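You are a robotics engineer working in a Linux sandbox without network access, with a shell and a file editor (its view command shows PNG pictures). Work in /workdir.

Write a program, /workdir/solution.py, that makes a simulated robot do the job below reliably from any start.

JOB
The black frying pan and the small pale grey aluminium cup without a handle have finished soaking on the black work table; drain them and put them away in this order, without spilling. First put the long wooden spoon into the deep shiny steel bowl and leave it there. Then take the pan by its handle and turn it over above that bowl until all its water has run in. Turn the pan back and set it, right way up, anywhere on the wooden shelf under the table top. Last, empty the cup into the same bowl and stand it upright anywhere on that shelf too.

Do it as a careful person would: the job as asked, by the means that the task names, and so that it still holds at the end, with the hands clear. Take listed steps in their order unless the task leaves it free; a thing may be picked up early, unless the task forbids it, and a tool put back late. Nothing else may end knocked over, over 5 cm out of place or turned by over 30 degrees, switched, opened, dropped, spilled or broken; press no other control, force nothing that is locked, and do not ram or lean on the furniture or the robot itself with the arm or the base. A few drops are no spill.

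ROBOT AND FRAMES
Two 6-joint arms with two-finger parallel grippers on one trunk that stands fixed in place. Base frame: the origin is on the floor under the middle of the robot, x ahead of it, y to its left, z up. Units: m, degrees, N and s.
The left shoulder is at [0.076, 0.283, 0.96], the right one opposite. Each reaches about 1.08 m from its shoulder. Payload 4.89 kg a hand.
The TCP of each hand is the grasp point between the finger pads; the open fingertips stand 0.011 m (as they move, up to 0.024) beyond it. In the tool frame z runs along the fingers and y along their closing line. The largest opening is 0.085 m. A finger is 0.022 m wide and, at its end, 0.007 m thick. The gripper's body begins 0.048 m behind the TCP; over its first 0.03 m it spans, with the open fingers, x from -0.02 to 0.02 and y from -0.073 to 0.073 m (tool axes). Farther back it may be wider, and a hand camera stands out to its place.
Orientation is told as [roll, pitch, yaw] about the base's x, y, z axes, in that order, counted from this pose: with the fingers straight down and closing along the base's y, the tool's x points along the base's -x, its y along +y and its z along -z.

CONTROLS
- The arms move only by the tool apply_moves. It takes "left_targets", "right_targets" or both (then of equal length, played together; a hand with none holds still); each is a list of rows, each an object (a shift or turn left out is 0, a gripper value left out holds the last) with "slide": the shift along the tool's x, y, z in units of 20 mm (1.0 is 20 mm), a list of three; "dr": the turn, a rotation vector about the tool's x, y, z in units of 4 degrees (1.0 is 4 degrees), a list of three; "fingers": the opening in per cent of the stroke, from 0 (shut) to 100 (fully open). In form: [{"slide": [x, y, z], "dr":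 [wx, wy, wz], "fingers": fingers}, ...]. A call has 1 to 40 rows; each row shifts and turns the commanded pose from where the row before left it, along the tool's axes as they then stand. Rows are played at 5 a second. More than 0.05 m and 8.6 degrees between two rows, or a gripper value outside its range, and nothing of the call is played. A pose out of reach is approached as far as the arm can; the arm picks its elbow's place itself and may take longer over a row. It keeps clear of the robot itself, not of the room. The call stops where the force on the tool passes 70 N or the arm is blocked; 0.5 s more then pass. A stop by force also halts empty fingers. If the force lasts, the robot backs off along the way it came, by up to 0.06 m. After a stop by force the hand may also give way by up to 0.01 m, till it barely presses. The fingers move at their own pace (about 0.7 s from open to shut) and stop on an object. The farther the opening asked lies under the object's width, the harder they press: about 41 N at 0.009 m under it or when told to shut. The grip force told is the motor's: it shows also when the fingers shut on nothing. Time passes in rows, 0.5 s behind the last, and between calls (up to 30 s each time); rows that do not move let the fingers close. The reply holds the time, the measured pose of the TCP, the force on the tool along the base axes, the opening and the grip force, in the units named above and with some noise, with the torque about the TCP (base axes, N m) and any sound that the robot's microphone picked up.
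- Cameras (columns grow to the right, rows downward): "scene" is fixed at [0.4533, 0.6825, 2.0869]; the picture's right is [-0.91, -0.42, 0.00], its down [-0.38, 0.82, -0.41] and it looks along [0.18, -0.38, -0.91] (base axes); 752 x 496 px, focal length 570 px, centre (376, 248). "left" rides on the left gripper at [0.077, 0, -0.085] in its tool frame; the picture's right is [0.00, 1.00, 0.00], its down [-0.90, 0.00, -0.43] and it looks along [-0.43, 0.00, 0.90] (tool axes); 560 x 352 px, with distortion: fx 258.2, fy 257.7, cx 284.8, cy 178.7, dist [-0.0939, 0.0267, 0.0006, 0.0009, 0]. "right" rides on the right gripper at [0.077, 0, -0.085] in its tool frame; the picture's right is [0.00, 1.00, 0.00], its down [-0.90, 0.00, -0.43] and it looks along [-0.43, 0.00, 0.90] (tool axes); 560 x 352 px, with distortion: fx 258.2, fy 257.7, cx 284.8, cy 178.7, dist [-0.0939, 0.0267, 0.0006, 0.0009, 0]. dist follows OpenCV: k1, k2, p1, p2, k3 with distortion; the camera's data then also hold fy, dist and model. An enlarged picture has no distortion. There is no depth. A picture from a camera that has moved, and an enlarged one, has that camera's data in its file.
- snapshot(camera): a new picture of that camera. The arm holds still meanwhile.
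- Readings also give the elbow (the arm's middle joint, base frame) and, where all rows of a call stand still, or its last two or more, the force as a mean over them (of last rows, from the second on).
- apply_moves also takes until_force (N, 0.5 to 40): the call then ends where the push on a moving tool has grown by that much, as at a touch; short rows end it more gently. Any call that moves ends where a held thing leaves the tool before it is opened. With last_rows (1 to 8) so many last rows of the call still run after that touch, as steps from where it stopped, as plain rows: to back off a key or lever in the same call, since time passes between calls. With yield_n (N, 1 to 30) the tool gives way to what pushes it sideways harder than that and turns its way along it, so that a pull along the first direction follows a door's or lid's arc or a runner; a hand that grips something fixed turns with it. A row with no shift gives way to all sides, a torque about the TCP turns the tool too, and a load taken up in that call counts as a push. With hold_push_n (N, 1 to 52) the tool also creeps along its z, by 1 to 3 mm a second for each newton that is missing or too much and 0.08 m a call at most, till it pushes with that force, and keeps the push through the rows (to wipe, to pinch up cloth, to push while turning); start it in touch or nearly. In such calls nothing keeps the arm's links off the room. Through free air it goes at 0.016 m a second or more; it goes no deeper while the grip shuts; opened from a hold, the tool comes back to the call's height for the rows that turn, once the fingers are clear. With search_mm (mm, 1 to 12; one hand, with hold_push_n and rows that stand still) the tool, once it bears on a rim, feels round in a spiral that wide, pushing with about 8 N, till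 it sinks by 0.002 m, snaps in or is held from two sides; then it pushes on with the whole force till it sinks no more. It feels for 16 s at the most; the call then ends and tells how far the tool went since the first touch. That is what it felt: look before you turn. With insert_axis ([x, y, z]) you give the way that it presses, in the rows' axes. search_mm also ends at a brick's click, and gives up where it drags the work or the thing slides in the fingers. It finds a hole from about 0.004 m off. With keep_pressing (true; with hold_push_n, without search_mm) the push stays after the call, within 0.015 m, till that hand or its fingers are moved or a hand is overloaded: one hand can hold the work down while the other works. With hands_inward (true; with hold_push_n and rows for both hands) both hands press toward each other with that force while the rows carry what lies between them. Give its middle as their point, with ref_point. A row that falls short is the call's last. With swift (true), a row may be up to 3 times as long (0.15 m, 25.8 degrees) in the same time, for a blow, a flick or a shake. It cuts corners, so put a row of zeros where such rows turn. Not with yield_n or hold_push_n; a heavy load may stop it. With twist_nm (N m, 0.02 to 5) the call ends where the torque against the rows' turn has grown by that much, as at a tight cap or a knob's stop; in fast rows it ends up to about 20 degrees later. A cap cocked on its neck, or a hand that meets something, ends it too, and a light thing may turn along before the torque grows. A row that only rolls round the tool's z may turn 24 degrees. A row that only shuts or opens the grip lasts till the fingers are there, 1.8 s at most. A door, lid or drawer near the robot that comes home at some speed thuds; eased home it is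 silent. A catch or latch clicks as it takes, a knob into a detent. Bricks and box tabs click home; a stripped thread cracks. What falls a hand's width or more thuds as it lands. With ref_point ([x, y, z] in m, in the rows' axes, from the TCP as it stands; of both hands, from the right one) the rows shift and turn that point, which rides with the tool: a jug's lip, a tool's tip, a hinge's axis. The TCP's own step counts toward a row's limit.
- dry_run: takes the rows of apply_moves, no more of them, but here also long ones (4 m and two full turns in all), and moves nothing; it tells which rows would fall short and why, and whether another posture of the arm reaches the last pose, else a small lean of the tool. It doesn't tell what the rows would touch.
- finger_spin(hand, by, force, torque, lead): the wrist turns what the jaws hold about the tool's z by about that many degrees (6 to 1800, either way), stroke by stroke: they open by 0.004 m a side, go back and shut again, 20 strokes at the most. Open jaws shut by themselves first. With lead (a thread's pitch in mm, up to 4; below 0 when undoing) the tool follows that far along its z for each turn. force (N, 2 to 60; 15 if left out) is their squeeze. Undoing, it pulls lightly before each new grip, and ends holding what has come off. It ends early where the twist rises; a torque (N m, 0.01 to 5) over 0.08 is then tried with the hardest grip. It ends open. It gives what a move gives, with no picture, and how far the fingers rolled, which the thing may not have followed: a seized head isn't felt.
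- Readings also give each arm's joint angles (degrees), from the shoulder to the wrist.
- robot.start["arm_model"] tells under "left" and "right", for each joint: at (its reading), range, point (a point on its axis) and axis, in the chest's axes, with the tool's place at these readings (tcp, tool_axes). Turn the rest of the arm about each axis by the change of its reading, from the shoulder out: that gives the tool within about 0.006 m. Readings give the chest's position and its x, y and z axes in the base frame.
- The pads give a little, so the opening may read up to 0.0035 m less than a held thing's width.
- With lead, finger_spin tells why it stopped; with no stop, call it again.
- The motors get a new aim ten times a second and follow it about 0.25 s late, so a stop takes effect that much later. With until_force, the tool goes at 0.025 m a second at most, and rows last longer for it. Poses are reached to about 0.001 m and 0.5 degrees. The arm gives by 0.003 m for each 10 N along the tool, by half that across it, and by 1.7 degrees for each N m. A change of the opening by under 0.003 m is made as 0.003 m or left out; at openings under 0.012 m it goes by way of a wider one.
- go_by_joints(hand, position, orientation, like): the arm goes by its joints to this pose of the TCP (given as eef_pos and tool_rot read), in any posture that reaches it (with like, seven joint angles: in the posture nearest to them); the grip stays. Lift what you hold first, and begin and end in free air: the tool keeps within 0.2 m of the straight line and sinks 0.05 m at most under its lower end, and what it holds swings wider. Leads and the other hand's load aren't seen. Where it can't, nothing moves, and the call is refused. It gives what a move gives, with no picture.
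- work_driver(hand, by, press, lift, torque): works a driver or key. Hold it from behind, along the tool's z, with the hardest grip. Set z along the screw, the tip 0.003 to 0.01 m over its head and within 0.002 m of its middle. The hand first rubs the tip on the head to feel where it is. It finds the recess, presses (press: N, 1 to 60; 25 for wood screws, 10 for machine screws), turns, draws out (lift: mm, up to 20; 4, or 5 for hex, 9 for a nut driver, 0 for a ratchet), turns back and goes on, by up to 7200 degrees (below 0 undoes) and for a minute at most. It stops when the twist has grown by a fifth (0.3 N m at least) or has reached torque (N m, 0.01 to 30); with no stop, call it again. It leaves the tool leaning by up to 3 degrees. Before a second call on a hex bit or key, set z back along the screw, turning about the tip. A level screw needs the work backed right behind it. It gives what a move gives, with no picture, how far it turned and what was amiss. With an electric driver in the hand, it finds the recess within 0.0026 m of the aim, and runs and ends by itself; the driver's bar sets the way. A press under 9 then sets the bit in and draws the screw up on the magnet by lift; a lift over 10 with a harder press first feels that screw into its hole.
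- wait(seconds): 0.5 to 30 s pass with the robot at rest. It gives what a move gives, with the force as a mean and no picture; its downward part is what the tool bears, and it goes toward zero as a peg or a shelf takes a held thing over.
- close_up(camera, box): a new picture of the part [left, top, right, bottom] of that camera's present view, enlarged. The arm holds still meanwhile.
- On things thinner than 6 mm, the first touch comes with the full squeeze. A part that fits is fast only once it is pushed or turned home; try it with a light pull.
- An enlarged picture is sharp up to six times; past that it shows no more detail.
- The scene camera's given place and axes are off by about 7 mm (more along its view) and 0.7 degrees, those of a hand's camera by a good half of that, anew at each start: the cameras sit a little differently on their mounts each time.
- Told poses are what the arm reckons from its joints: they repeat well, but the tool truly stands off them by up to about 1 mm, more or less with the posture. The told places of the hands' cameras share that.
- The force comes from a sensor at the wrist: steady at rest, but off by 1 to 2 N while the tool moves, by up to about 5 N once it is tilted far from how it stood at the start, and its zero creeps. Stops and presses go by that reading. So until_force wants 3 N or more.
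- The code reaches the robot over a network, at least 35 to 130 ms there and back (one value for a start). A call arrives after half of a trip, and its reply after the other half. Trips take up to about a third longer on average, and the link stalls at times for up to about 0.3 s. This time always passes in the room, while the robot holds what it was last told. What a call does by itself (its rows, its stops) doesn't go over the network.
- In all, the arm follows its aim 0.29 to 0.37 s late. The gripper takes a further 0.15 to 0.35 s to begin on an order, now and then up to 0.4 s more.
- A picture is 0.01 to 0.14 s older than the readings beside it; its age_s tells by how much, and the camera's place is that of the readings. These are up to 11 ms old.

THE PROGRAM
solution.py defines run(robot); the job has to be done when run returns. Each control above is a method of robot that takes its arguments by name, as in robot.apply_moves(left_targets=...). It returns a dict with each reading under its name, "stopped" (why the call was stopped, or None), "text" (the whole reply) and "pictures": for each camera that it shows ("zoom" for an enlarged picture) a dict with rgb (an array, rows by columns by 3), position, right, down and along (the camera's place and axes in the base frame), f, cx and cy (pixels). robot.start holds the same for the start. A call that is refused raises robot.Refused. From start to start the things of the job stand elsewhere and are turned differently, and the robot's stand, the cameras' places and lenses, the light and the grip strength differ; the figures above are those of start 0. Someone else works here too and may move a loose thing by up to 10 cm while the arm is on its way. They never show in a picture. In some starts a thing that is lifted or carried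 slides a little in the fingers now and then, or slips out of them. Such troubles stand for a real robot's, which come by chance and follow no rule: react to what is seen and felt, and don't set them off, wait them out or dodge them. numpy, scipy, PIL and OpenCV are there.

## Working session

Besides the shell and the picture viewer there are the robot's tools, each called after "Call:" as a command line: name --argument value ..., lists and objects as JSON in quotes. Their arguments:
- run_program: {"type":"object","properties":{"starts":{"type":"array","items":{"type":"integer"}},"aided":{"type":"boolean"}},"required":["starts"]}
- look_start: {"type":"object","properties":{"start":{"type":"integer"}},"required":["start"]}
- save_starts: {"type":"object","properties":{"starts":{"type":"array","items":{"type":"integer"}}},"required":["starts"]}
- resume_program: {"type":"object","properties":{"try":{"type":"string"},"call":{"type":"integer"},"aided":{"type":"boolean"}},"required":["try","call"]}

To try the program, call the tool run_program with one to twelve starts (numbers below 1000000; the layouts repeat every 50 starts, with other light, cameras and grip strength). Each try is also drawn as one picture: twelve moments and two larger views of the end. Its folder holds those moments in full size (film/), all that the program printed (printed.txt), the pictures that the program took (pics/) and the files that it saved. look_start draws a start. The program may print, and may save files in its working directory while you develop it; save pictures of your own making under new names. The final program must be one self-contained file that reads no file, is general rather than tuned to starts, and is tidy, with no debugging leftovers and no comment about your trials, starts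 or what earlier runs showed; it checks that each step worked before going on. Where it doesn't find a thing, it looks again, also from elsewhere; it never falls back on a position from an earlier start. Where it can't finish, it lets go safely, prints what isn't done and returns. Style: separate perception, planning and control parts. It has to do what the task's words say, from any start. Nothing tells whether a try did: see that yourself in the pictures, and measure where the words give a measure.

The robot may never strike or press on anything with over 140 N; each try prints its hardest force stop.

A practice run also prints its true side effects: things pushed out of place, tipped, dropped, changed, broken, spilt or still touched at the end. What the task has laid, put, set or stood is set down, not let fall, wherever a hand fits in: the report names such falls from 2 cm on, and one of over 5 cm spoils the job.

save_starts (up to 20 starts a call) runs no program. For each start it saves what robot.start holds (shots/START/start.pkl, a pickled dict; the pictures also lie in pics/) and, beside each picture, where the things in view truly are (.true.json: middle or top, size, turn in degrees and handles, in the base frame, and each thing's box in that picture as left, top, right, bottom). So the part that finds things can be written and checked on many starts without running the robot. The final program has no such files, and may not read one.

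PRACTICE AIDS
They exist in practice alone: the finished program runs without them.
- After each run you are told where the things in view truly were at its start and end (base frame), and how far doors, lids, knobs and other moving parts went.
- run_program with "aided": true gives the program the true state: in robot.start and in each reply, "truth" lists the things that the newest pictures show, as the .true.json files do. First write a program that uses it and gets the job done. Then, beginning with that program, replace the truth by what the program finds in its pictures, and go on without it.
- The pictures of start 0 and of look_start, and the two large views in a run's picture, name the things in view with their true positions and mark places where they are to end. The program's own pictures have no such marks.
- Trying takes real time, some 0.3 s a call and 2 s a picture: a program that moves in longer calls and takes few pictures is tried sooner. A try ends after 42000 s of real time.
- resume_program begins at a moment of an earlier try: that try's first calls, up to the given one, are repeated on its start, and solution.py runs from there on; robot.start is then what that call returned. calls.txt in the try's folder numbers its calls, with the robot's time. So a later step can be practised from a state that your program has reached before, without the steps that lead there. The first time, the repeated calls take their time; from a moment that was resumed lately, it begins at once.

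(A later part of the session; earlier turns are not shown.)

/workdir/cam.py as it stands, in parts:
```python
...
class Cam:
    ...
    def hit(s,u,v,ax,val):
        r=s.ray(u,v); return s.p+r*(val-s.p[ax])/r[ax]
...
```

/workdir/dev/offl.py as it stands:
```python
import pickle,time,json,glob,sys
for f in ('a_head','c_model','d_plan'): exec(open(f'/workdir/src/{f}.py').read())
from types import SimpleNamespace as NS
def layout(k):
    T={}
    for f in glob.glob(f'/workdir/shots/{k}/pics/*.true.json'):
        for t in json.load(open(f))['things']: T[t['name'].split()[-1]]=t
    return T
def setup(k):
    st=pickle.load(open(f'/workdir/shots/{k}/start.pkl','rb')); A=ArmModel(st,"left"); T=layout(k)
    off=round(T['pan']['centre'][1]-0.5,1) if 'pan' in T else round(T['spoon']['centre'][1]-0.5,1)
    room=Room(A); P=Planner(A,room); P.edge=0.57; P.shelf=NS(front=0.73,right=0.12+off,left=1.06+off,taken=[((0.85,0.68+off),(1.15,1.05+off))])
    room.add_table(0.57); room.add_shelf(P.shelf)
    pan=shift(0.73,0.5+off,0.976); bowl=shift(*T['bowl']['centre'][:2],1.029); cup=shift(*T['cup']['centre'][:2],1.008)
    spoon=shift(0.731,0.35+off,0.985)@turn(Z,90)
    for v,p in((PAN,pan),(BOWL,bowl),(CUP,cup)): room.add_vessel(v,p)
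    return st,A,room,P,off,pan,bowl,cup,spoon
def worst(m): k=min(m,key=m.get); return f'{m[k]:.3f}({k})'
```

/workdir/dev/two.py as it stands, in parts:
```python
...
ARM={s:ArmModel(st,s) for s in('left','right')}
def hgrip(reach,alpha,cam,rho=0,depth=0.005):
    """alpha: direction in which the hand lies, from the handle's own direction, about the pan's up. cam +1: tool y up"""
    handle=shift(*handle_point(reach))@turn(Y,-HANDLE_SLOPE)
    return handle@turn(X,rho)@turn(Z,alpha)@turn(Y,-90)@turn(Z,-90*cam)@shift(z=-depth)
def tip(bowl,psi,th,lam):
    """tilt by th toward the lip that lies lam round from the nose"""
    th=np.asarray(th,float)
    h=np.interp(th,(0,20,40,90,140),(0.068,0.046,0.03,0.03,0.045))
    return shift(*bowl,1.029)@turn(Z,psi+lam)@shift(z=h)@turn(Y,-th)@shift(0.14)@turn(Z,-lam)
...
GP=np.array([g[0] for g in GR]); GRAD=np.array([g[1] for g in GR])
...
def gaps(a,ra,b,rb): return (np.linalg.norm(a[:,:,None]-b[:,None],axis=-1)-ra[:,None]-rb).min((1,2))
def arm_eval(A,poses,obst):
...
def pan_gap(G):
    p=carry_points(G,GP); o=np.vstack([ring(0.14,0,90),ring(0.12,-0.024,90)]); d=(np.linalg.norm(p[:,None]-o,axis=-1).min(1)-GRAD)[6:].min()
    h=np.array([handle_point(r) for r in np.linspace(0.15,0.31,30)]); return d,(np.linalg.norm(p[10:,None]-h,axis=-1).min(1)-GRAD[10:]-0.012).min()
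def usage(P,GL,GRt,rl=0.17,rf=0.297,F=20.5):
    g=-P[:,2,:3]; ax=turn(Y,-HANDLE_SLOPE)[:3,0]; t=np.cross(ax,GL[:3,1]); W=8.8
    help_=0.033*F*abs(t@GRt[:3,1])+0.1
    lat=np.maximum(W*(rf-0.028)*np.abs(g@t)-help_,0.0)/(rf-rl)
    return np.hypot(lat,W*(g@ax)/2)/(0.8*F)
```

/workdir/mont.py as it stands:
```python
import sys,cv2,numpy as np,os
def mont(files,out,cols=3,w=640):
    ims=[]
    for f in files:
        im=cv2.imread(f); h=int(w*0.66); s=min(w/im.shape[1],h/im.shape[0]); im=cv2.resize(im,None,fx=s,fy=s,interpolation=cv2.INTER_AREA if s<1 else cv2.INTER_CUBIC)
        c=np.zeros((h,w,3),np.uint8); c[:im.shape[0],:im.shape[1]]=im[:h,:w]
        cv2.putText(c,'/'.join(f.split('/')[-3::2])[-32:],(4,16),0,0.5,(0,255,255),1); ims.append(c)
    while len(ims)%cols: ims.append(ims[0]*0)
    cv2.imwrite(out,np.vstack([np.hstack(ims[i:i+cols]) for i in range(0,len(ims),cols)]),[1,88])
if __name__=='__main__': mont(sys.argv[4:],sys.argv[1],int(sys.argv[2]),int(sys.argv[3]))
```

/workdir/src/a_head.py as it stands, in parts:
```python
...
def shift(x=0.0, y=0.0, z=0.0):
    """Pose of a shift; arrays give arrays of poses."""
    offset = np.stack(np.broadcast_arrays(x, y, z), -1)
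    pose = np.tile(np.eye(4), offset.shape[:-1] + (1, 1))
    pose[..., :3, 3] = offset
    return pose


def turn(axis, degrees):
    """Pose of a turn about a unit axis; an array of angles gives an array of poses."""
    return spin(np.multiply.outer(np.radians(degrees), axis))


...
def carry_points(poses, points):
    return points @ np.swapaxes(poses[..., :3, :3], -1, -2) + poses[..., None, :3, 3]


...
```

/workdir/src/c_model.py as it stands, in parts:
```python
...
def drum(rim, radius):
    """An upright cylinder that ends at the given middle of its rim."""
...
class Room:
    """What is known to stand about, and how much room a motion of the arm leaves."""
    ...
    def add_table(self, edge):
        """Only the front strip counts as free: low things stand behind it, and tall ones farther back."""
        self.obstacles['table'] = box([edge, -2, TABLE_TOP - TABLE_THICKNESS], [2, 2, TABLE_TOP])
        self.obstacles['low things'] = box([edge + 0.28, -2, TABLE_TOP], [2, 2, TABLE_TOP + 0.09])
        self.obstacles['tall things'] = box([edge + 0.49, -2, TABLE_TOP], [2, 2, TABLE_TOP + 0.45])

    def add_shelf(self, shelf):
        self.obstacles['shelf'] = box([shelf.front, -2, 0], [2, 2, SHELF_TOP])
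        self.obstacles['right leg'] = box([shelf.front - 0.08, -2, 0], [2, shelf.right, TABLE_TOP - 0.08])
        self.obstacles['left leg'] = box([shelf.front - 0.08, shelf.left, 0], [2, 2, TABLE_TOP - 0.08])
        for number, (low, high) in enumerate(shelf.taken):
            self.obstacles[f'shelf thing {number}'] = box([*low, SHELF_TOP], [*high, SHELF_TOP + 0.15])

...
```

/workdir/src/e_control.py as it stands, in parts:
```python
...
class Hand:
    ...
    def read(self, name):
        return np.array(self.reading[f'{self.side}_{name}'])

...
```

```bash
cd /workdir; cat > /tmp/t7.py <<'E'
exec(open('/workdir/dev/two.py').read())
print(ARM['left'].limits, ARM['left'].base, ARM['left'].hand, ARM['left'].upper, ARM['left'].fore, ARM['left'].aside, ARM['left'].wrist)
res=pickle.load(open('/tmp/res6.pkl','rb'))
k=7
rows=sorted([(max(r[key][k][0] for r in res),key) for key in res[0] if all(key in r for r in res)])
rows=[r for r in rows if r[0]<0.75]
def ev(P,gl,gr,obst):
    ARM['left'].flipped=gl[2]; ARM['right'].flipped=gr[3]
    a=arm_eval(ARM['left'],P@hgrip(0.17,*gl[:2]),obst); b=arm_eval(ARM['right'],P@hgrip(0.297,*gr[:3]),obst)
    return np.minimum(np.minimum(a[1],b[1]),gaps(a[2],a[3],b[2],b[3]))
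import itertools
for u,(gl,gr) in rows:
    s=f'{u:.2f} {gl} {gr}'
    for off in (0,0.2):
        room=Room(None); room.add_table(0.57); room.add_shelf(NS(front=0.73,right=0.12+off,left=1.06+off,taken=[((0.85,0.68+off),(1.15,1.05+off))]))
        obst=list(room.obstacles.values())
        C=np.array(list(itertools.product((0.67,),np.array((0.55,0.62,0.69))+off,(0.976,),np.arange(180,260,10.))))
        P=shift(*C[:,:3].T)@turn(Z,C[:,3]); m=ev(P,gl,gr,obst)
        s+=f' | pick {m.max():.3f} {C[m.argmax()][[1,3]]} n{(m>0.008).sum()}'
        C=np.array(list(itertools.product((0.84,),np.array((0.35,0.42,0.5))+off,(0.473,),np.arange(170,260,10.))))
        P=shift(*C[:,:3].T)@turn(Z,C[:,3]); m=ev(P,gl,gr,obst)
        s+=f' shelf {m.max():.3f} {C[m.argmax()][[1,3]]} n{(m>0.008).sum()}'
    print(s)
E
python3 /tmp/t7.py
```

```text
[[-170.  170.]
 [ -95.  112.]
 [   2.  164.]
 [ -66.  273.]
 [-170.  170.]
 [-175.  175.]] [0.06 0.42 0.96] 0.2421000045838077 0.4249617872008661 0.39201758889073895 0.13396337999999997 0.10004811999999998
0.47 (-55, 1, 0) (0, -1, 90, 0) | pick 0.000 [  0.62 220.  ] n0 shelf -0.004 [  0.35 210.  ] n0 | pick -0.005 [  0.75 230.  ] n0 shelf -0.041 [  0.7 240. ] n0
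0.47 (-55, 1, 0) (0, 1, 90, 0) | pick 0.019 [  0.69 240.  ] n4 shelf -0.002 [  0.35 210.  ] n0 | pick 0.011 [  0.75 240.  ] n1 shelf -0.041 [  0.7 240. ] n0
0.47 (-70, -1, 1) (0, -1, 90, 0) | pick -0.003 [  0.55 240.  ] n0 shelf -0.004 [  0.35 210.  ] n0 | pick -0.008 [  0.75 240.  ] n0 shelf -0.041 [  0.7 240. ] n0
0.47 (-70, -1, 1) (0, 1, 90, 0) | pick 0.020 [  0.55 230.  ] n5 shelf 0.007 [  0.35 220.  ] n0 | pick 0.019 [  0.75 240.  ] n1 shelf -0.041 [  0.7 240. ] n0
0.47 (-70, -1, 1) (25, -1, 90, 0) | pick 0.009 [  0.55 240.  ] n1 shelf 0.012 [  0.42 210.  ] n2 | pick 0.005 [  0.75 250.  ] n0 shelf 0.000 [  0.55 220.  ] n0
0.47 (-70, -1, 1) (25, 1, 90, 0) | pick 0.020 [  0.55 230.  ] n5 shelf 0.023 [  0.35 220.  ] n7 | pick 0.019 [  0.75 240.  ] n1 shelf 0.010 [  0.55 220.  ] n1
0.47 (-70, 1, 1) (0, -1, 90, 0) | pick -0.003 [  0.55 240.  ] n0 shelf -0.004 [  0.35 210.  ] n0 | pick -0.008 [  0.75 240.  ] n0 shelf -0.041 [  0.7 240. ] n0
0.47 (-70, 1, 1) (0, 1, 90, 0) | pick 0.020 [  0.55 230.  ] n5 shelf 0.007 [  0.35 220.  ] n0 | pick 0.019 [  0.75 240.  ] n1 shelf -0.041 [  0.7 240. ] n0
0.47 (-70, 1, 1) (25, -1, 90, 0) | pick 0.009 [  0.55 240.  ] n1 shelf 0.012 [  0.42 210.  ] n2 | pick 0.005 [  0.75 250.  ] n0 shelf 0.000 [  0.55 220.  ] n0
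0.47 (-70, 1, 1) (25, 1, 90, 0) | pick 0.020 [  0.55 230.  ] n5 shelf 0.023 [  0.35 220.  ] n7 | pick 0.019 [  0.75 240.  ] n1 shelf 0.010 [  0.55 220.  ] n1
0.47 (-55, 1, 0) (-20, 1, 90, 0) | pick 0.014 [  0.55 240.  ] n3 shelf -0.041 [  0.5 240. ] n0 | pick 0.002 [  0.75 230.  ] n0 shelf -0.049 [  0.7 240. ] n0
0.47 (-90, -1, 1) (-20, 1, 90, 0) | pick 0.014 [  0.55 240.  ] n2 shelf -0.041 [  0.5 240. ] n0 | pick 0.011 [  0.75 230.  ] n1 shelf -0.049 [  0.7 240. ] n0
0.47 (-90, -1, 1) (0, -1, 90, 0) | pick 0.000 [  0.62 220.  ] n0 shelf -0.004 [  0.35 210.  ] n0 | pick -0.005 [  0.75 230.  ] n0 shelf -0.041 [  0.7 240. ] n0
0.47 (-90, -1, 1) (0, 1, 90, 0) | pick 0.014 [  0.55 240.  ] n2 shelf 0.006 [  0.35 220.  ] n0 | pick 0.011 [  0.75 230.  ] n1 shelf -0.041 [  0.7 240. ] n0
0.47 (-90, -1, 1) (25, -1, 90, 0) | pick 0.017 [  0.69 220.  ] n4 shelf 0.004 [  0.5 230. ] n0 | pick 0.003 [  0.75 230.  ] n0 shelf -0.015 [  0.55 220.  ] n0
0.47 (-90, -1, 1) (25, 1, 90, 0) | pick 0.017 [  0.69 220.  ] n4 shelf 0.009 [  0.5 230. ] n1 | pick 0.011 [  0.75 230.  ] n1 shelf -0.015 [  0.55 220.  ] n0
0.47 (-70, -1, 1) (-20, 1, 90, 0) | pick 0.020 [  0.55 230.  ] n4 shelf -0.041 [  0.5 240. ] n0 | pick 0.000 [  0.75 240.  ] n0 shelf -0.049 [  0.7 240. ] n0
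0.47 (-70, 1, 1) (-20, 1, 90, 0) | pick 0.020 [  0.55 230.  ] n4 shelf -0.041 [  0.5 240. ] n0 | pick 0.000 [  0.75 240.  ] n0 shelf -0.049 [  0.7 240. ] n0
0.56 (-90, -1, 1) (0, 1, -45, 0) | pick 0.014 [  0.55 240.  ] n2 shelf 0.006 [  0.35 220.  ] n0 | pick 0.011 [  0.75 230.  ] n1 shelf -0.041 [  0.7 240. ] n0
0.56 (-70, -1, 1) (0, -1, -45, 0) | pick 0.020 [  0.55 230.  ] n5 shelf 0.007 [  0.35 220.  ] n0 | pick 0.019 [  0.75 240.  ] n1 shelf -0.041 [  0.7 240. ] n0
0.56 (-70, -1, 1) (0, -1, 45, 0) | pick 0.020 [  0.55 230.  ] n5 shelf 0.007 [  0.35 220.  ] n0 | pick 0.019 [  0.75 240.  ] n1 shelf -0.041 [  0.7 240. ] n0
0.56 (-70, -1, 1) (0, 1, -45, 0) | pick 0.020 [  0.55 230.  ] n5 shelf 0.007 [  0.35 220.  ] n0 | pick 0.019 [  0.75 240.  ] n1 shelf -0.041 [  0.7 240. ] n0
0.56 (-70, 1, 1) (0, -1, -45, 0) | pick 0.020 [  0.55 230.  ] n5 shelf 0.007 [  0.35 220.  ] n0 | pick 0.019 [  0.75 240.  ] n1 shelf -0.041 [  0.7 240. ] n0
0.56 (-70, 1, 1) (0, -1, 45, 0) | pick 0.020 [  0.55 230.  ] n5 shelf 0.007 [  0.35 220.  ] n0 | pick 0.019 [  0.75 240.  ] n1 shelf -0.041 [  0.7 240. ] n0
0.56 (-70, 1, 1) (0, 1, -45, 0) | pick 0.020 [  0.55 230.  ] n5 shelf 0.007 [  0.35 220.  ] n0 | pick 0.019 [  0.75 240.  ] n1 shelf -0.041 [  0.7 240. ] n0
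0.56 (-55, 1, 0) (0, -1, -45, 0) | pick 0.019 [  0.69 240.  ] n4 shelf -0.002 [  0.35 210.  ] n0 | pick 0.011 [  0.75 240.  ] n1 shelf -0.041 [  0.7 240. ] n0
0.56 (-55, 1, 0) (0, 1, -45, 0) | pick 0.019 [  0.69 240.  ] n4 shelf -0.002 [  0.35 210.  ] n0 | pick 0.011 [  0.75 240.  ] n1 shelf -0.041 [  0.7 240. ] n0
0.56 (-90, -1, 1) (0, -1, -45, 0) | pick 0.014 [  0.55 240.  ] n2 shelf 0.006 [  0.35 220.  ] n0 | pick 0.011 [  0.75 230.  ] n1 shelf -0.041 [  0.7 240. ] n0
0.56 (-90, -1, 1) (0, -1, 45, 0) | pick 0.014 [  0.55 240.  ] n2 shelf 0.006 [  0.35 220.  ] n0 | pick 0.011 [  0.75 230.  ] n1 shelf -0.041 [  0.7 240. ] n0
0.56 (-70, 1, 1) (0, 1, 45, 0) | pick 0.020 [  0.55 230.  ] n5 shelf 0.007 [  0.35 220.  ] n0 | pick 0.019 [  0.75 240.  ] n1 shelf -0.041 [  0.7 240. ] n0
0.56 (-90, -1, 1) (0, 1, 45, 0) | pick 0.014 [  0.55 240.  ] n2 shelf 0.006 [  0.35 220.  ] n0 | pick 0.011 [  0.75 230.  ] n1 shelf -0.041 [  0.7 240. ] n0
0.56 (-70, -1, 1) (0, 1, 45, 0) | pick 0.020 [  0.55 230.  ] n5 shelf 0.007 [  0.35 220.  ] n0 | pick 0.019 [  0.75 240.  ] n1 shelf -0.041 [  0.7 240. ] n0
0.57 (-90, -1, 1) (-30, 1, 0, 0) | pick 0.014 [  0.55 240.  ] n1 shelf -0.007 [  0.42 240.  ] n0 | pick -0.001 [  0.75 250.  ] n0 shelf -0.029 [  0.7 180. ] n0
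0.59 (-70, -1, 1) (-20, -1, 90, 0) | pick -0.005 [  0.55 240.  ] n0 shelf -0.041 [  0.5 240. ] n0 | pick -0.008 [  0.75 240.  ] n0 shelf -0.049 [  0.7 240. ] n0
0.63 (-55, 1, 1) (0, -1, 90, 0) | pick 0.000 [  0.62 220.  ] n0 shelf -0.004 [  0.35 210.  ] n0 | pick -0.005 [  0.75 230.  ] n0 shelf -0.041 [  0.7 240. ] n0
0.63 (-55, 1, 1) (0, 1, 90, 0) | pick 0.029 [  0.55 220.  ] n8 shelf 0.007 [  0.35 220.  ] n0 | pick 0.020 [  0.75 230.  ] n2 shelf -0.041 [  0.7 240. ] n0
0.63 (-55, 1, 1) (25, -1, 90, 0) | pick 0.014 [  0.55 220.  ] n3 shelf 0.026 [  0.35 200.  ] n4 | pick 0.004 [  0.75 250.  ] n0 shelf 0.000 [  0.55 220.  ] n0
0.63 (-55, 1, 1) (25, 1, 90, 0) | pick 0.029 [  0.55 220.  ] n8 shelf 0.030 [  0.35 210.  ] n9 | pick 0.020 [  0.75 230.  ] n2 shelf 0.010 [  0.55 220.  ] n1
0.63 (-55, 1, 1) (-20, 1, 90, 0) | pick 0.029 [  0.55 220.  ] n7 shelf -0.041 [  0.5 240. ] n0 | pick 0.012 [  0.75 230.  ] n1 shelf -0.049 [  0.7 240. ] n0
0.63 (-70, 1, 1) (-20, -1, 90, 0) | pick -0.005 [  0.55 240.  ] n0 shelf -0.041 [  0.5 240. ] n0 | pick -0.008 [  0.75 240.  ] n0 shelf -0.049 [  0.7 240. ] n0
0.63 (-55, 1, 1) (-20, -1, 90, 0) | pick -0.003 [  0.62 220.  ] n0 shelf -0.041 [  0.5 240. ] n0 | pick -0.007 [  0.75 230.  ] n0 shelf -0.049 [  0.7 240. ] n0
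0.69 (-70, 1, 1) (25, -1, 90, 1) | pick 0.020 [  0.55 230.  ] n3 shelf 0.019 [  0.42 210.  ] n4 | pick -0.024 [  0.75 220.  ] n0 shelf -0.024 [  0.55 200.  ] n0
0.69 (-70, 1, 1) (25, 1, 90, 1) | pick 0.009 [  0.55 240.  ] n1 shelf 0.012 [  0.42 210.  ] n2 | pick -0.024 [  0.75 220.  ] n0 shelf -0.024 [  0.55 200.  ] n0
0.69 (-55, 1, 1) (25, -1, 90, 1) | pick 0.029 [  0.55 220.  ] n4 shelf 0.030 [  0.35 210.  ] n4 | pick -0.024 [  0.75 190.  ] n0 shelf -0.024 [  0.55 190.  ] n0
0.69 (-55, 1, 1) (25, 1, 90, 1) | pick 0.014 [  0.55 220.  ] n2 shelf 0.026 [  0.35 200.  ] n2 | pick -0.024 [  0.75 190.  ] n0 shelf -0.024 [  0.55 190.  ] n0
0.69 (-70, -1, 1) (25, -1, 90, 1) | pick 0.020 [  0.55 230.  ] n3 shelf 0.019 [  0.42 210.  ] n4 | pick -0.024 [  0.75 220.  ] n0 shelf -0.024 [  0.55 200.  ] n0
0.69 (-70, -1, 1) (25, 1, 90, 1) | pick 0.009 [  0.55 240.  ] n1 shelf 0.012 [  0.42 210.  ] n2 | pick -0.024 [  0.75 220.  ] n0 shelf -0.024 [  0.55 200.  ] n0
0.72 (-55, 1, 1) (0, -1, -45, 0) | pick 0.029 [  0.55 220.  ] n8 shelf 0.007 [  0.35 220.  ] n0 | pick 0.020 [  0.75 230.  ] n2 shelf -0.041 [  0.7 240. ] n0
0.72 (-55, 1, 1) (0, 1, -45, 0) | pick 0.029 [  0.55 220.  ] n8 shelf 0.007 [  0.35 220.  ] n0 | pick 0.020 [  0.75 230.  ] n2 shelf -0.041 [  0.7 240. ] n0
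0.72 (-55, 1, 1) (0, 1, 45, 0) | pick 0.029 [  0.55 220.  ] n8 shelf 0.007 [  0.35 220.  ] n0 | pick 0.020 [  0.75 230.  ] n2 shelf -0.041 [  0.7 240. ] n0
0.73 (-55, 1, 0) (0, -1, 90, 1) | pick 0.019 [  0.69 240.  ] n4 shelf 0.000 [  0.35 190.  ] n0 | pick -0.003 [  0.75 240.  ] n0 shelf -0.002 [  0.55 220.  ] n0
0.73 (-55, 1, 0) (25, -1, 90, 0) | pick 0.009 [  0.55 240.  ] n1 shelf 0.000 [  0.35 190.  ] n0 | pick 0.004 [  0.75 250.  ] n0 shelf -0.002 [  0.55 220.  ] n0
0.73 (-55, 1, 0) (25, -1, 90, 1) | pick 0.014 [  0.55 240.  ] n2 shelf -0.001 [  0.35 200.  ] n0 | pick -0.024 [  0.75 180.  ] n0 shelf -0.024 [  0.55 170.  ] n0
0.73 (-55, 1, 0) (25, 1, 90, 0) | pick 0.019 [  0.69 240.  ] n4 shelf 0.000 [  0.35 190.  ] n0 | pick 0.011 [  0.75 240.  ] n1 shelf -0.002 [  0.55 220.  ] n0
0.73 (-55, 1, 0) (25, 1, 90, 1) | pick 0.009 [  0.55 240.  ] n1 shelf -0.001 [  0.35 200.  ] n0 | pick -0.024 [  0.75 180.  ] n0 shelf -0.024 [  0.55 170.  ] n0
0.73 (-55, 1, 1) (0, -1, 90, 1) | pick 0.029 [  0.55 220.  ] n8 shelf 0.030 [  0.35 210.  ] n8 | pick -0.003 [  0.75 240.  ] n0 shelf 0.023 [  0.55 220.  ] n1
0.73 (-55, 1, 1) (0, 1, 90, 1) | pick 0.004 [  0.55 250.  ] n0 shelf 0.007 [  0.42 200.  ] n0 | pick -0.008 [  0.75 240.  ] n0 shelf -0.006 [  0.55 220.  ] n0
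0.73 (-70, -1, 0) (0, -1, 90, 0) | pick -0.003 [  0.55 240.  ] n0 shelf -0.005 [  0.35 210.  ] n0 | pick -0.008 [  0.75 240.  ] n0 shelf -0.041 [  0.7 240. ] n0
0.73 (-70, -1, 0) (0, -1, 90, 1) | pick 0.009 [  0.62 240.  ] n1 shelf -0.003 [  0.42 200.  ] n0 | pick -0.003 [  0.75 240.  ] n0 shelf -0.006 [  0.55 220.  ] n0
0.73 (-70, -1, 0) (0, 1, 90, 0) | pick 0.009 [  0.62 240.  ] n1 shelf -0.005 [  0.42 220.  ] n0 | pick -0.000 [  0.75 240.  ] n0 shelf -0.041 [  0.7 240. ] n0
0.73 (-70, -1, 0) (25, -1, 90, 0) | pick 0.007 [  0.55 240.  ] n0 shelf -0.003 [  0.42 200.  ] n0 | pick 0.005 [  0.75 250.  ] n0 shelf -0.006 [  0.55 220.  ] n0
0.73 (-70, -1, 0) (25, -1, 90, 1) | pick 0.009 [  0.62 240.  ] n1 shelf -0.005 [  0.35 200.  ] n0 | pick -0.024 [  0.75 180.  ] n0 shelf -0.024 [  0.55 170.  ] n0
0.73 (-70, -1, 0) (25, 1, 90, 0) | pick 0.009 [  0.62 240.  ] n1 shelf -0.003 [  0.42 200.  ] n0 | pick 0.005 [  0.75 250.  ] n0 shelf -0.006 [  0.55 220.  ] n0
0.73 (-70, -1, 1) (0, -1, 90, 1) | pick 0.020 [  0.55 230.  ] n5 shelf 0.023 [  0.35 220.  ] n7 | pick -0.003 [  0.75 240.  ] n0 shelf 0.023 [  0.55 220.  ] n1
0.73 (-70, -1, 1) (0, 1, 90, 1) | pick 0.005 [  0.55 250.  ] n0 shelf 0.005 [  0.35 200.  ] n0 | pick -0.008 [  0.75 240.  ] n0 shelf -0.006 [  0.55 220.  ] n0
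0.73 (-70, 1, 0) (0, -1, 90, 0) | pick -0.003 [  0.55 240.  ] n0 shelf -0.005 [  0.35 210.  ] n0 | pick -0.008 [  0.75 240.  ] n0 shelf -0.041 [  0.7 240. ] n0
0.73 (-70, 1, 0) (0, -1, 90, 1) | pick 0.009 [  0.62 240.  ] n1 shelf -0.003 [  0.42 200.  ] n0 | pick -0.003 [  0.75 240.  ] n0 shelf -0.006 [  0.55 220.  ] n0
0.73 (-70, 1, 0) (0, 1, 90, 0) | pick 0.009 [  0.62 240.  ] n1 shelf -0.005 [  0.42 220.  ] n0 | pick -0.000 [  0.75 240.  ] n0 shelf -0.041 [  0.7 240. ] n0
0.73 (-70, 1, 0) (25, -1, 90, 0) | pick 0.007 [  0.55 240.  ] n0 shelf -0.003 [  0.42 200.  ] n0 | pick 0.005 [  0.75 250.  ] n0 shelf -0.006 [  0.55 220.  ] n0
0.73 (-70, 1, 0) (25, -1, 90, 1) | pick 0.009 [  0.62 240.  ] n1 shelf -0.005 [  0.35 200.  ] n0 | pick -0.024 [  0.75 180.  ] n0 shelf -0.024 [  0.55 170.  ] n0
0.73 (-70, 1, 0) (25, 1, 90, 0) | pick 0.009 [  0.62 240.  ] n1 shelf -0.003 [  0.42 200.  ] n0 | pick 0.005 [  0.75 250.  ] n0 shelf -0.006 [  0.55 220.  ] n0
0.73 (-70, 1, 1) (0, -1, 90, 1) | pick 0.020 [  0.55 230.  ] n5 shelf 0.023 [  0.35 220.  ] n7 | pick -0.003 [  0.75 240.  ] n0 shelf 0.023 [  0.55 220.  ] n1
0.73 (-70, 1, 1) (0, 1, 90, 1) | pick 0.005 [  0.55 250.  ] n0 shelf 0.005 [  0.35 200.  ] n0 | pick -0.008 [  0.75 240.  ] n0 shelf -0.006 [  0.55 220.  ] n0
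0.73 (-55, 1, 0) (-20, -1, 90, 1) | pick 0.019 [  0.69 240.  ] n4 shelf -0.001 [  0.35 200.  ] n0 | pick 0.011 [  0.75 240.  ] n1 shelf -0.002 [  0.55 220.  ] n0
0.73 (-55, 1, 1) (-20, -1, 90, 1) | pick 0.029 [  0.55 220.  ] n8 shelf 0.030 [  0.35 210.  ] n7 | pick 0.020 [  0.75 230.  ] n2 shelf 0.002 [  0.55 220.  ] n0
0.73 (-55, 1, 1) (-20, 1, 90, 1) | pick 0.001 [  0.55 250.  ] n0 shelf 0.000 [  0.35 200.  ] n0 | pick -0.003 [  0.75 250.  ] n0 shelf -0.008 [  0.55 220.  ] n0
0.73 (-90, -1, 0) (-20, -1, 90, 1) | pick 0.012 [  0.62 220.  ] n1 shelf -0.010 [  0.35 200.  ] n0 | pick 0.011 [  0.75 230.  ] n1 shelf -0.018 [  0.55 230.  ] n0
0.73 (-90, -1, 0) (-20, 1, 90, 0) | pick 0.012 [  0.62 220.  ] n1 shelf -0.041 [  0.5 240. ] n0 | pick 0.011 [  0.75 230.  ] n1 shelf -0.049 [  0.7 240. ] n0
0.73 (-90, -1, 0) (-20, 1, 90, 1) | pick -0.001 [  0.55 250.  ] n0 shelf -0.010 [  0.35 200.  ] n0 | pick -0.003 [  0.75 250.  ] n0 shelf -0.018 [  0.55 230.  ] n0
0.73 (-90, -1, 0) (0, -1, 90, 0) | pick 0.000 [  0.62 220.  ] n0 shelf -0.014 [  0.42 230.  ] n0 | pick -0.005 [  0.75 230.  ] n0 shelf -0.041 [  0.7 240. ] n0
0.73 (-90, -1, 0) (0, -1, 90, 1) | pick 0.019 [  0.62 220.  ] n1 shelf 0.004 [  0.42 200.  ] n0 | pick -0.015 [  0.75 240.  ] n0 shelf -0.018 [  0.55 230.  ] n0
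0.73 (-90, -1, 0) (0, 1, 90, 0) | pick 0.019 [  0.62 220.  ] n1 shelf -0.014 [  0.42 230.  ] n0 | pick 0.011 [  0.75 230.  ] n1 shelf -0.041 [  0.7 240. ] n0
0.73 (-90, -1, 0) (25, -1, 90, 0) | pick 0.017 [  0.62 220.  ] n1 shelf 0.004 [  0.42 200.  ] n0 | pick 0.003 [  0.75 230.  ] n0 shelf -0.019 [  0.55 230.  ] n0
0.73 (-90, -1, 0) (25, -1, 90, 1) | pick 0.007 [  0.55 220.  ] n0 shelf -0.010 [  0.35 200.  ] n0 | pick -0.024 [  0.75 180.  ] n0 shelf -0.024 [  0.55 170.  ] n0
0.73 (-90, -1, 0) (25, 1, 90, 0) | pick 0.019 [  0.62 220.  ] n1 shelf 0.004 [  0.42 200.  ] n0 | pick 0.011 [  0.75 230.  ] n1 shelf -0.019 [  0.55 230.  ] n0
0.73 (-70, -1, 0) (-20, -1, 90, 1) | pick 0.009 [  0.62 240.  ] n1 shelf -0.005 [  0.35 200.  ] n0 | pick 0.005 [  0.75 250.  ] n0 shelf -0.006 [  0.55 220.  ] n0
0.73 (-70, -1, 0) (-20, 1, 90, 0) | pick 0.009 [  0.62 240.  ] n1 shelf -0.041 [  0.5 240. ] n0 | pick -0.000 [  0.75 240.  ] n0 shelf -0.049 [  0.7 240. ] n0
0.73 (-70, -1, 0) (-20, 1, 90, 1) | pick 0.001 [  0.55 250.  ] n0 shelf -0.005 [  0.35 200.  ] n0 | pick -0.003 [  0.75 250.  ] n0 shelf -0.008 [  0.55 220.  ] n0
0.73 (-70, -1, 1) (-20, -1, 90, 1) | pick 0.020 [  0.55 230.  ] n5 shelf 0.023 [  0.35 220.  ] n7 | pick 0.019 [  0.75 240.  ] n1 shelf 0.002 [  0.55 220.  ] n0
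0.73 (-70, -1, 1) (-20, 1, 90, 1) | pick 0.001 [  0.55 250.  ] n0 shelf 0.000 [  0.35 200.  ] n0 | pick -0.003 [  0.75 250.  ] n0 shelf -0.008 [  0.55 220.  ] n0
0.73 (-70, 1, 0) (-20, -1, 90, 1) | pick 0.009 [  0.62 240.  ] n1 shelf -0.005 [  0.35 200.  ] n0 | pick 0.005 [  0.75 250.  ] n0 shelf -0.006 [  0.55 220.  ] n0
0.73 (-70, 1, 0) (-20, 1, 90, 0) | pick 0.009 [  0.62 240.  ] n1 shelf -0.041 [  0.5 240. ] n0 | pick -0.000 [  0.75 240.  ] n0 shelf -0.049 [  0.7 240. ] n0
0.73 (-70, 1, 0) (-20, 1, 90, 1) | pick 0.001 [  0.55 250.  ] n0 shelf -0.005 [  0.35 200.  ] n0 | pick -0.003 [  0.75 250.  ] n0 shelf -0.008 [  0.55 220.  ] n0
0.73 (-70, 1, 1) (-20, -1, 90, 1) | pick 0.020 [  0.55 230.  ] n5 shelf 0.023 [  0.35 220.  ] n7 | pick 0.019 [  0.75 240.  ] n1 shelf 0.002 [  0.55 220.  ] n0
0.73 (-70, 1, 1) (-20, 1, 90, 1) | pick 0.001 [  0.55 250.  ] n0 shelf 0.000 [  0.35 200.  ] n0 | pick -0.003 [  0.75 250.  ] n0 shelf -0.008 [  0.55 220.  ] n0
```

```bash
cd /workdir; ls runs/004_start0/pics/*.png runs/017_start0/film | head -40; python3 mont.py v/m.jpg 2 700 $(ls runs/004_start0/pics/*_left.png | tail -4)
```

```text
runs/004_start0/pics/000_left.png
runs/004_start0/pics/000_right.png
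runs/004_start0/pics/000_scene.png
runs/004_start0/pics/002_left.png
runs/004_start0/pics/004_left.png
runs/004_start0/pics/005_zoom.png
runs/004_start0/pics/008_left.png
runs/004_start0/pics/012_left.png
runs/004_start0/pics/014_left.png
runs/004_start0/pics/016_left.png
runs/004_start0/pics/019_right.png
runs/004_start0/pics/021_right.png
runs/004_start0/pics/022_scene.png

runs/017_start0/film:
00_0s.png
01_12s.png
02_24s.png
03_35s.png
04_47s.png
05_56s.png
06_64s.png
07_75s.png
08_86s.png
09_95s.png
10_110s.png
11_120s.png
```

View /workdir/v/m.jpg

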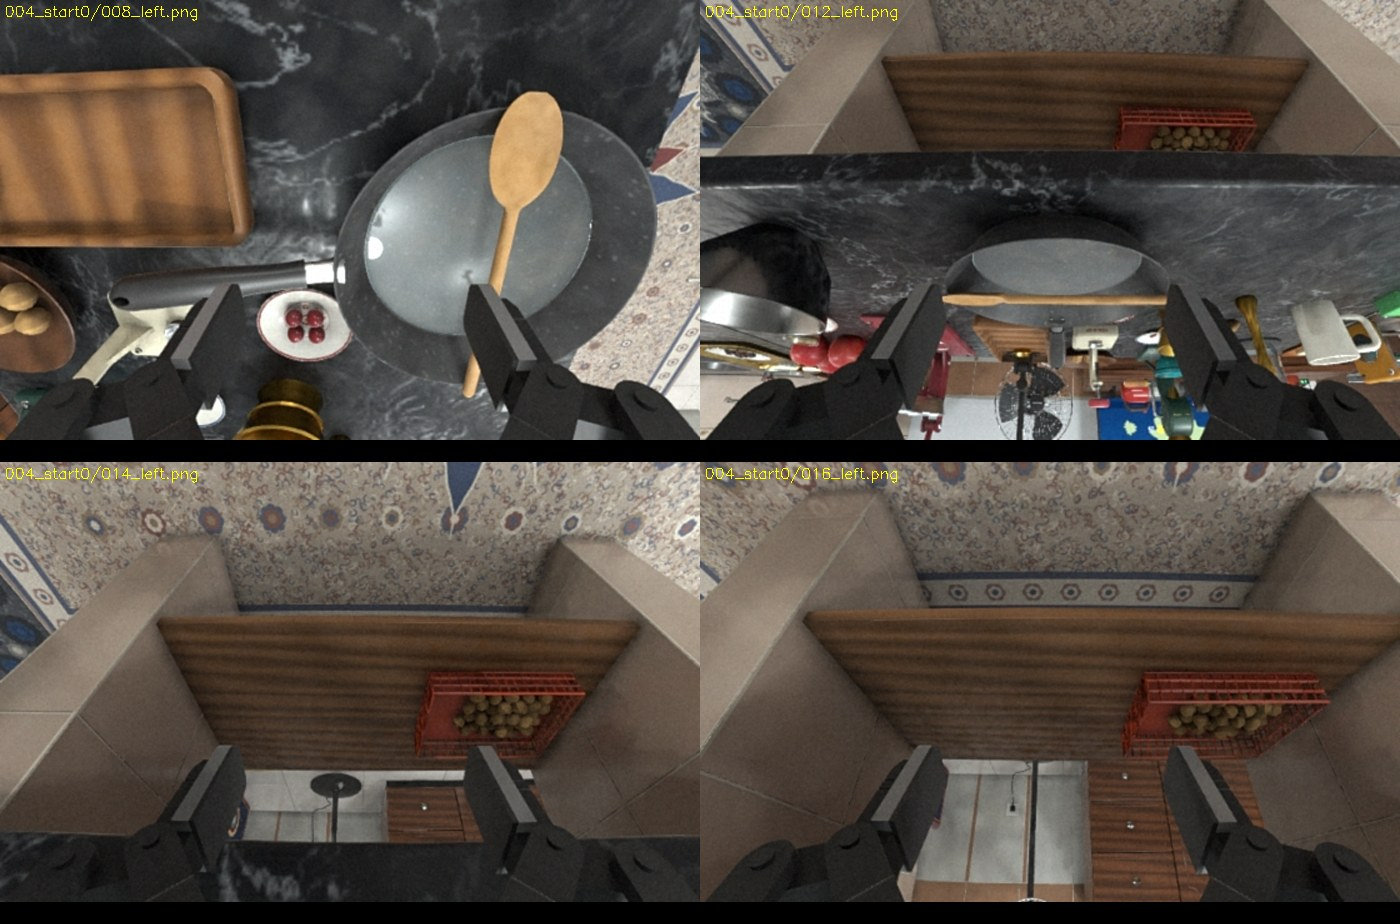

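```bash
cd /workdir; cat cam.py | head -40; python3 - <<'E'
from cam import *
import numpy as np
np.set_printoptions(precision=3,suppress=True)
c=Cam('runs/004_start0/pics/014_left.json') if True else None
s=560/700
for n,(u,v),z in(('leg floor inner',(215,538-462),0),('leg floor outer',(165,538-462),0),('leg2 floor inner',(565,538-462),0),('leg2 outer',(610,540-462),0),('shelf fl',(160,622-462),0.425),('shelf fr',(640,624-462),0.425)):
    print(n,c.hit(u*s,v*s,z) if hasattr(c,'hit') else None)
E
```

```text
import json,cv2,numpy as np
class Cam:
        d=json.load(open(path.replace('.png','.json'))); s.d=d; s.img=cv2.imread(path)
        s.p=np.array(d['position']); s.R=np.array([d['right'],d['down'],d['along']])
        s.K=np.array([[d['f'],0,d['cx']],[0,d.get('fy',d['f']),d['cy']],[0,0,1]]); s.dist=np.array(d.get('dist',[0]*5),float)
    def proj(s,P):
        P=np.asarray(P,float); c=(P-s.p)@s.R.T; x=c[...,0]/c[...,2]; y=c[...,1]/c[...,2]
        k1,k2,p1,p2,k3=s.dist; r2=x*x+y*y; g=1+k1*r2+k2*r2**2+k3*r2**3
        xd=x*g+2*p1*x*y+p2*(r2+2*x*x); yd=y*g+p1*(r2+2*y*y)+2*p2*x*y
        uv=np.stack([xd*s.K[0,0]+s.K[0,2],yd*s.K[1,1]+s.K[1,2]],-1); uv[c[...,2]<=0]=-1e4
        return uv
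    def ray(s,u,v):
        n=cv2.undistortPoints(np.array([[[u,v]]],float),s.K,s.dist)[0,0]; return s.R.T@np.array([n[0],n[1],1])
    def hit(s,u,v,ax,val):
        r=s.ray(u,v); return s.p+r*(val-s.p[ax])/r[ax]
    def plane(s,ax,val,a,b,res,grid=0.02):
        # a: horizontal range, b: vertical range (top to bottom); remaining axes in order given by ax
        A=np.arange(a[0],a[1],res*np.sign(a[1]-a[0])); B=np.arange(b[0],b[1],res*np.sign(b[1]-b[0]))
        AA,BB=np.meshgrid(A,B); C=np.full_like(AA,val)
        P=np.stack({2:[BB,AA,C],0:[C,AA,BB],1:[AA,C,BB]}[ax],-1)
        uv=s.proj(P).astype(np.float32); im=cv2.remap(s.img,uv[...,0],uv[...,1],cv2.INTER_CUBIC)
        if grid:
            im=(255*(im/255.)**0.7).astype(np.uint8); o=im.copy()
            for g in np.arange(np.ceil(min(a)/grid),max(a)/grid)*grid:
                i=int(round(abs(g-a[0])/res)); cv2.line(o,(i,0),(i,len(B)),(0,255,0),1); cv2.putText(im,f'{g:.2f}',(i+1,10),0,0.33,(0,255,255),1)
            for g in np.arange(np.ceil(min(b)/grid),max(b)/grid)*grid:
                i=int(round(abs(g-b[0])/res)); cv2.line(o,(0,i),(len(A),i),(0,255,0),1); cv2.putText(im,f'{g:.2f}',(0,i-1),0,0.33,(0,255,255),1)
            im=cv2.addWeighted(im,0.8,o,0.2,0)
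        return im
def tile(ims,out):
    w=sum(i.shape[1] for i in ims[0]); rows=[]
    W=max(sum(i.shape[1] for i in r) for r in ims)
    for r in ims:
        h=max(i.shape[0] for i in r); c=np.zeros((h,W,3),np.uint8); x=0
        for i in r: c[:i.shape[0],x:x+i.shape[1]]=i; x+=i.shape[1]
        rows.append(c)
    cv2.imwrite(out,np.vstack(rows),[1,90])Traceback (most recent call last):
  File "<stdin>", line 7, in <module>
TypeError: Cam.hit() missing 1 required positional argument: 'val'
```

```bash
cd /workdir; python3 - <<'E'
from cam import *
import numpy as np
np.set_printoptions(precision=3,suppress=True)
c=Cam('runs/004_start0/pics/014_left.png')
s=560/700
for n,(u,v),z in(('leg floor inner',(215,538-462),0),('leg floor outer',(165,538-462),0),('leg2 floor inner',(565,538-462),0),('leg2 outer',(610,540-462),0),('shelf fl',(160,622-462),0.425),('shelf fr',(640,624-462),0.425)):
    print(n,c.hit(u*s,v*s,2,z))
E
```

```text
leg floor inner [0.703 0.082 0.   ]
leg floor outer [ 0.698 -0.072  0.   ]
leg2 floor inner [0.692 1.121 0.   ]
leg2 outer [0.692 1.265 0.   ]
shelf fl [0.709 0.104 0.425]
shelf fr [0.705 1.086 0.425]
```

```bash
cd /workdir; sed -i 's/shelf.front - 0.08/shelf.front - 0.04/g' src/c_model.py; cat > /tmp/t8.py <<'E'
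exec(open('/workdir/dev/two.py').read())
import itertools
for g in ((0.17,-70,1),(0.17,-70,-1),(0.297,25,1,90),(0.297,0,1,90)):
    G=hgrip(*g); print(g,'cam',carry_points(G,np.array([[0.077,0,-0.085]]))[0],'z',G[:3,2],'y',G[:3,1],'pan gap',np.round(pan_gap(G),3))
def ev(P,gl,gr,obst):
    ARM['left'].flipped=gl[2]; ARM['right'].flipped=gr[3]
    a=arm_eval(ARM['left'],P@hgrip(0.17,*gl[:2]),obst); b=arm_eval(ARM['right'],P@hgrip(0.297,*gr[:3]),obst)
    return np.array([a[1],b[1],gaps(a[2],a[3],b[2],b[3])])
def show(m):
    k=m.argmin(0); v=m.min(0); return ' '.join(('%2d'%min(99,x*1000) if x>0.008 else ' '+'LRA'[i]) for x,i in zip(v,k))
room=Room(None); room.add_table(0.57); obst=list(room.obstacles.values())
PS=np.arange(200,301,10.)
for gl,gr in (((-70,1,1),(25,1,90,0)),((-70,-1,1),(15,1,90,0))):
  print(gl,gr,'grip gap',gaps(carry_points(hgrip(0.17,*gl[:2]),GP)[None],GRAD,carry_points(hgrip(0.297,*gr[:3]),GP)[None],GRAD),PS)
  for lam in(30,45,60):
    for th in(0,30,60,90,120,135):
        s=f'lam{lam} th{th:3d}'
        for b in[(0.64,0.12),(0.82,0.25),(0.7,0.42)]:
            P=np.concatenate([tip(b,ps,[th],lam) for ps in PS]); s+=' | '+show(ev(P,gl,gr,obst+[drum(np.r_[b,1.029],0.085)]))
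        print(s,'u%.2f'%usage(P,hgrip(0.17,*gl[:2]),hgrip(0.297,*gr[:3]))[0])
E
python3 /tmp/t8.py
```

```text
(0.17, -70, 1) cam [ 0.129 -0.111 -0.009] z [-0.335  0.94  -0.071] y [-0.208 -0.     0.978] pan gap [0.02  0.051]
(0.17, -70, -1) cam [ 0.271 -0.058  0.021] z [-0.335  0.94  -0.071] y [ 0.208  0.    -0.978] pan gap [0.041 0.036]
(0.297, 25, 1, 90) cam [ 0.415 -0.     0.019] z [-0.799 -0.    -0.602] y [-0. -1.  0.] pan gap [0.197 0.046]
(0.297, 0, 1, 90) cam [ 0.401 -0.    -0.03 ] z [-0.978 -0.    -0.208] y [ 0. -1.  0.] pan gap [0.202 0.045]
(-70, 1, 1) (25, 1, 90, 0) grip gap [0.052] [200. 210. 220. 230. 240. 250. 260. 270. 280. 290. 300.]
lam30 th  0 | 49 37 40 54 54 47 30  L  L  L  L | 58 73 75 66 60 56 46  L  L  R  R |  L 34 68 77 69 62 57 55 12  R  R u0.06
lam30 th 30 | 72 81 82 74 63 47 31  8  L  L  L | 51 68 80 85 81 72 46  L  L  L  R |  L 19 60 76 85 80 69 20  R  R  R u0.16
lam30 th 60 |  R  R  R 28 38 43 38 25 10  L  R |  R  R  R  R  R  R  R  R  L  L  L |  R  R  R  R  R  R  R  R  R  R  R u0.25
lam30 th 90 |  R  R  R  R  R  R  R  R  8  L  L |  R  R  R  R  R  R  R  R  R  R  R |  R  R  R  R  R  R  R  R  R  R  R u0.30
lam30 th120 |  R  R  R  A  A  A  A  A  R  L 11 |  R  R  R  R  R  R  R  A  A  R  L |  R  R  R  R  R  R  R  R  R  A  A u0.21
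lam30 th135 |  R  R  R  A  A  A  A  A  A  A  A |  R  R  R  R  R  R  R  A  R  A  A |  R  R  R  R  R  R  R  R  R  R  A u0.12
lam45 th  0 | 46 37 43 57 54 52 36  L  L  L  R | 60 73 74 66 60 55 34  L  L  R  R |  L 46 69 76 69 62 58 55  R  R  R u0.06
lam45 th 30 | 70 79 82 74 64 50 34 22 13  L  L | 58 71 83 85 80 71 62  R  L  L  R |  L 39 66 81 85 80 70 52  R  R  R u0.14
lam45 th 60 |  R 32 44 44 55 45 31 22 21 12  L |  R  R  R  R 30 41 37 16  R  R  L |  R  R  R  R  R  R  R  R  R  R  R u0.37
lam45 th 90 |  R  R  R  R  R  R 24 23 32 12  L |  R  R  R  R  R  R  R 37 25 24 30 |  R  R  R  R  R  R  R  R  R 24 24 u0.47
lam45 th120 |  A  A  A  R  A  R  R  A 21 21 19 |  R  R  R  R  R  A  A  A 18 27 33 |  R  R  R  R  R  R  A  A  A  A  8 u0.35
lam45 th135 |  A  A  A  A  A  A  R  A  A  L  L |  R  R  R  R  A  A  R  A  A  A 15 |  R  R  R  R  R  R  A  R  A  A  A u0.22
lam60 th  0 | 46 40 47 58 55 54 41  L  L  L  R | 60 73 74 67 60 49 25  L  R  R  R |  9 52 69 76 69 62 58 55  R  R  R u0.06
lam60 th 30 | 65 77 82 75 66 55 43 33 24 13  R | 62 74 83 85 80 73 64 32  L  L  R |  L 55 69 82 85 80 72 63  R  R  R u0.16
lam60 th 60 | 32 37 24 37 63 54 47 38 18  L  L |  R 24 25 39 66 69 60 52 46  R  L |  R  R  R 24 37 61 68 60 51 34  R u0.50
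lam60 th 90 |  R  R  R  R  R 37 50 39 27 23 26 |  R  R  R  R 19 48 52 50 50 36 15 |  R  R  R  R  R 17 45 52 50 50 35 u0.63
lam60 th120 |  R  A  A  R  A  R 24 34 39 38 36 |  R  R  R  A  A  A  A 42 48 50 29 |  R  R  R  R  A  A  A  A 18 29 34 u0.49
lam60 th135 |  A  A  A  A  R  A  L  L 20 34 14 |  R  A  A  A  A  A  A  9 27 43 25 |  A  A  A  A  A  A  A  A  A  L  L u0.33
(-70, -1, 1) (15, 1, 90, 0) grip gap [0.022] [200. 210. 220. 230. 240. 250. 260. 270. 280. 290. 300.]
lam30 th  0 | 39 23 30 34 34 36 30  L  L  L  R | 58 72 63 57 51 38 34  L  L  R  R |  L 34 68 65 58 56 42 34 30  R  R u0.06
lam30 th 30 | 72 81 82 74 63 47 31  8  L  L  L | 51 68 80 84 78 72 56  L  L  L  R |  L 19 60 76 84 79 70 46  R  R  R u0.16
lam30 th 60 |  R  R 41 63 68 55 38 25 10  L  R |  R  R  R  R  R  R  R  R  L  L  L |  R  R  R  R  R  R  R  R  R  R  R u0.25
lam30 th 90 |  R  R  R  R  R  R  R  R  8  L  8 |  R  R  R  R  R  R  R  R  R  R  R |  R  R  R  R  R  R  R  R  R  R  R u0.30
lam30 th120 |  R  R  R  A  A  A  A  A  L  L 11 |  R  R  R  R  R  R  R  A  A  R  L |  R  R  R  R  R  R  R  R  R  R  R u0.21
lam30 th135 |  R  R  R  A  A  A  A  A  A  A  A |  R  R  R  R  R  R  R  A  A  A  A |  R  R  R  R  R  R  R  R  R  A  A u0.12
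lam45 th  0 | 35 23 29 37 34 35 36  L  L  L  R | 60 73 62 57 52 39 34  L  L  R  R |  L 46 69 65 58 57 43 35  R  R  R u0.06
lam45 th 30 | 67 79 82 74 64 50 34 22 13  L  L | 58 71 83 84 77 70 62 11  L  L  R |  L 39 66 81 84 79 70 60  R  R  R u0.14
lam45 th 60 | 44 60 50 56 62 45 31 22 21 19  9 |  R  R  R 44 59 61 51 26  R  R  L |  R  R  R  R  R 27 33 20  R  R  R u0.37
lam45 th 90 |  R  R  R  R  R 19 27 23 32 26 26 |  R  R  R  R  R  R 12 37 25 24 33 |  R  R  R  R  R  R  R  R  R 24 24 u0.47
lam45 th120 |  A  A  A  A  R  R 11 24 23 21 29 |  R  R  R  R  A  R  R 30 20 27 33 |  R  R  R  R  R  A  R  R 25 20 23 u0.35
lam45 th135 |  R  A  A  A  A  A  A  A  L  L  L |  R  R  R  R  A  A  A  A  A  A 15 |  R  R  R  R  R  R  A  A  A  A  A u0.22
lam60 th  0 | 35 26 32 41 35 34 36  L  L  L  R | 60 73 62 58 54 41 25  L  R  R  R |  9 52 69 65 59 57 45 36  R  R  R u0.06
lam60 th 30 | 64 79 80 74 65 55 43 33 24 15  R | 62 74 83 82 74 67 61 38  L  L  R | 20 55 69 82 84 77 69 63  8  R  R u0.16
lam60 th 60 | 45 26 30 59 63 54 47 42 31 24 23 | 30 25 35 60 78 69 60 52 46  R  L |  R  R 25 33 56 78 68 60 51 26  R u0.50
lam60 th 90 |  R  R  R  R 23 50 50 49 45 45 39 |  R  R  R  9 36 61 52 50 50 47 15 |  R  R  R  R  R 34 61 52 50 50 47 u0.63
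lam60 th120 |  R  A  A  R  A 18 31 34 44 43 36 |  R  R  A  A  A  A 18 42 48 57 29 |  R  R  R  A  A  A  A  A 33 29 34 u0.49
lam60 th135 |  A  A  R  A  A  A  L  L 20 39 28 |  R  A  R  R  A  A  A 22 27 43 25 |  R  R  R  R  R  A  A  A  8  L  L u0.33
```

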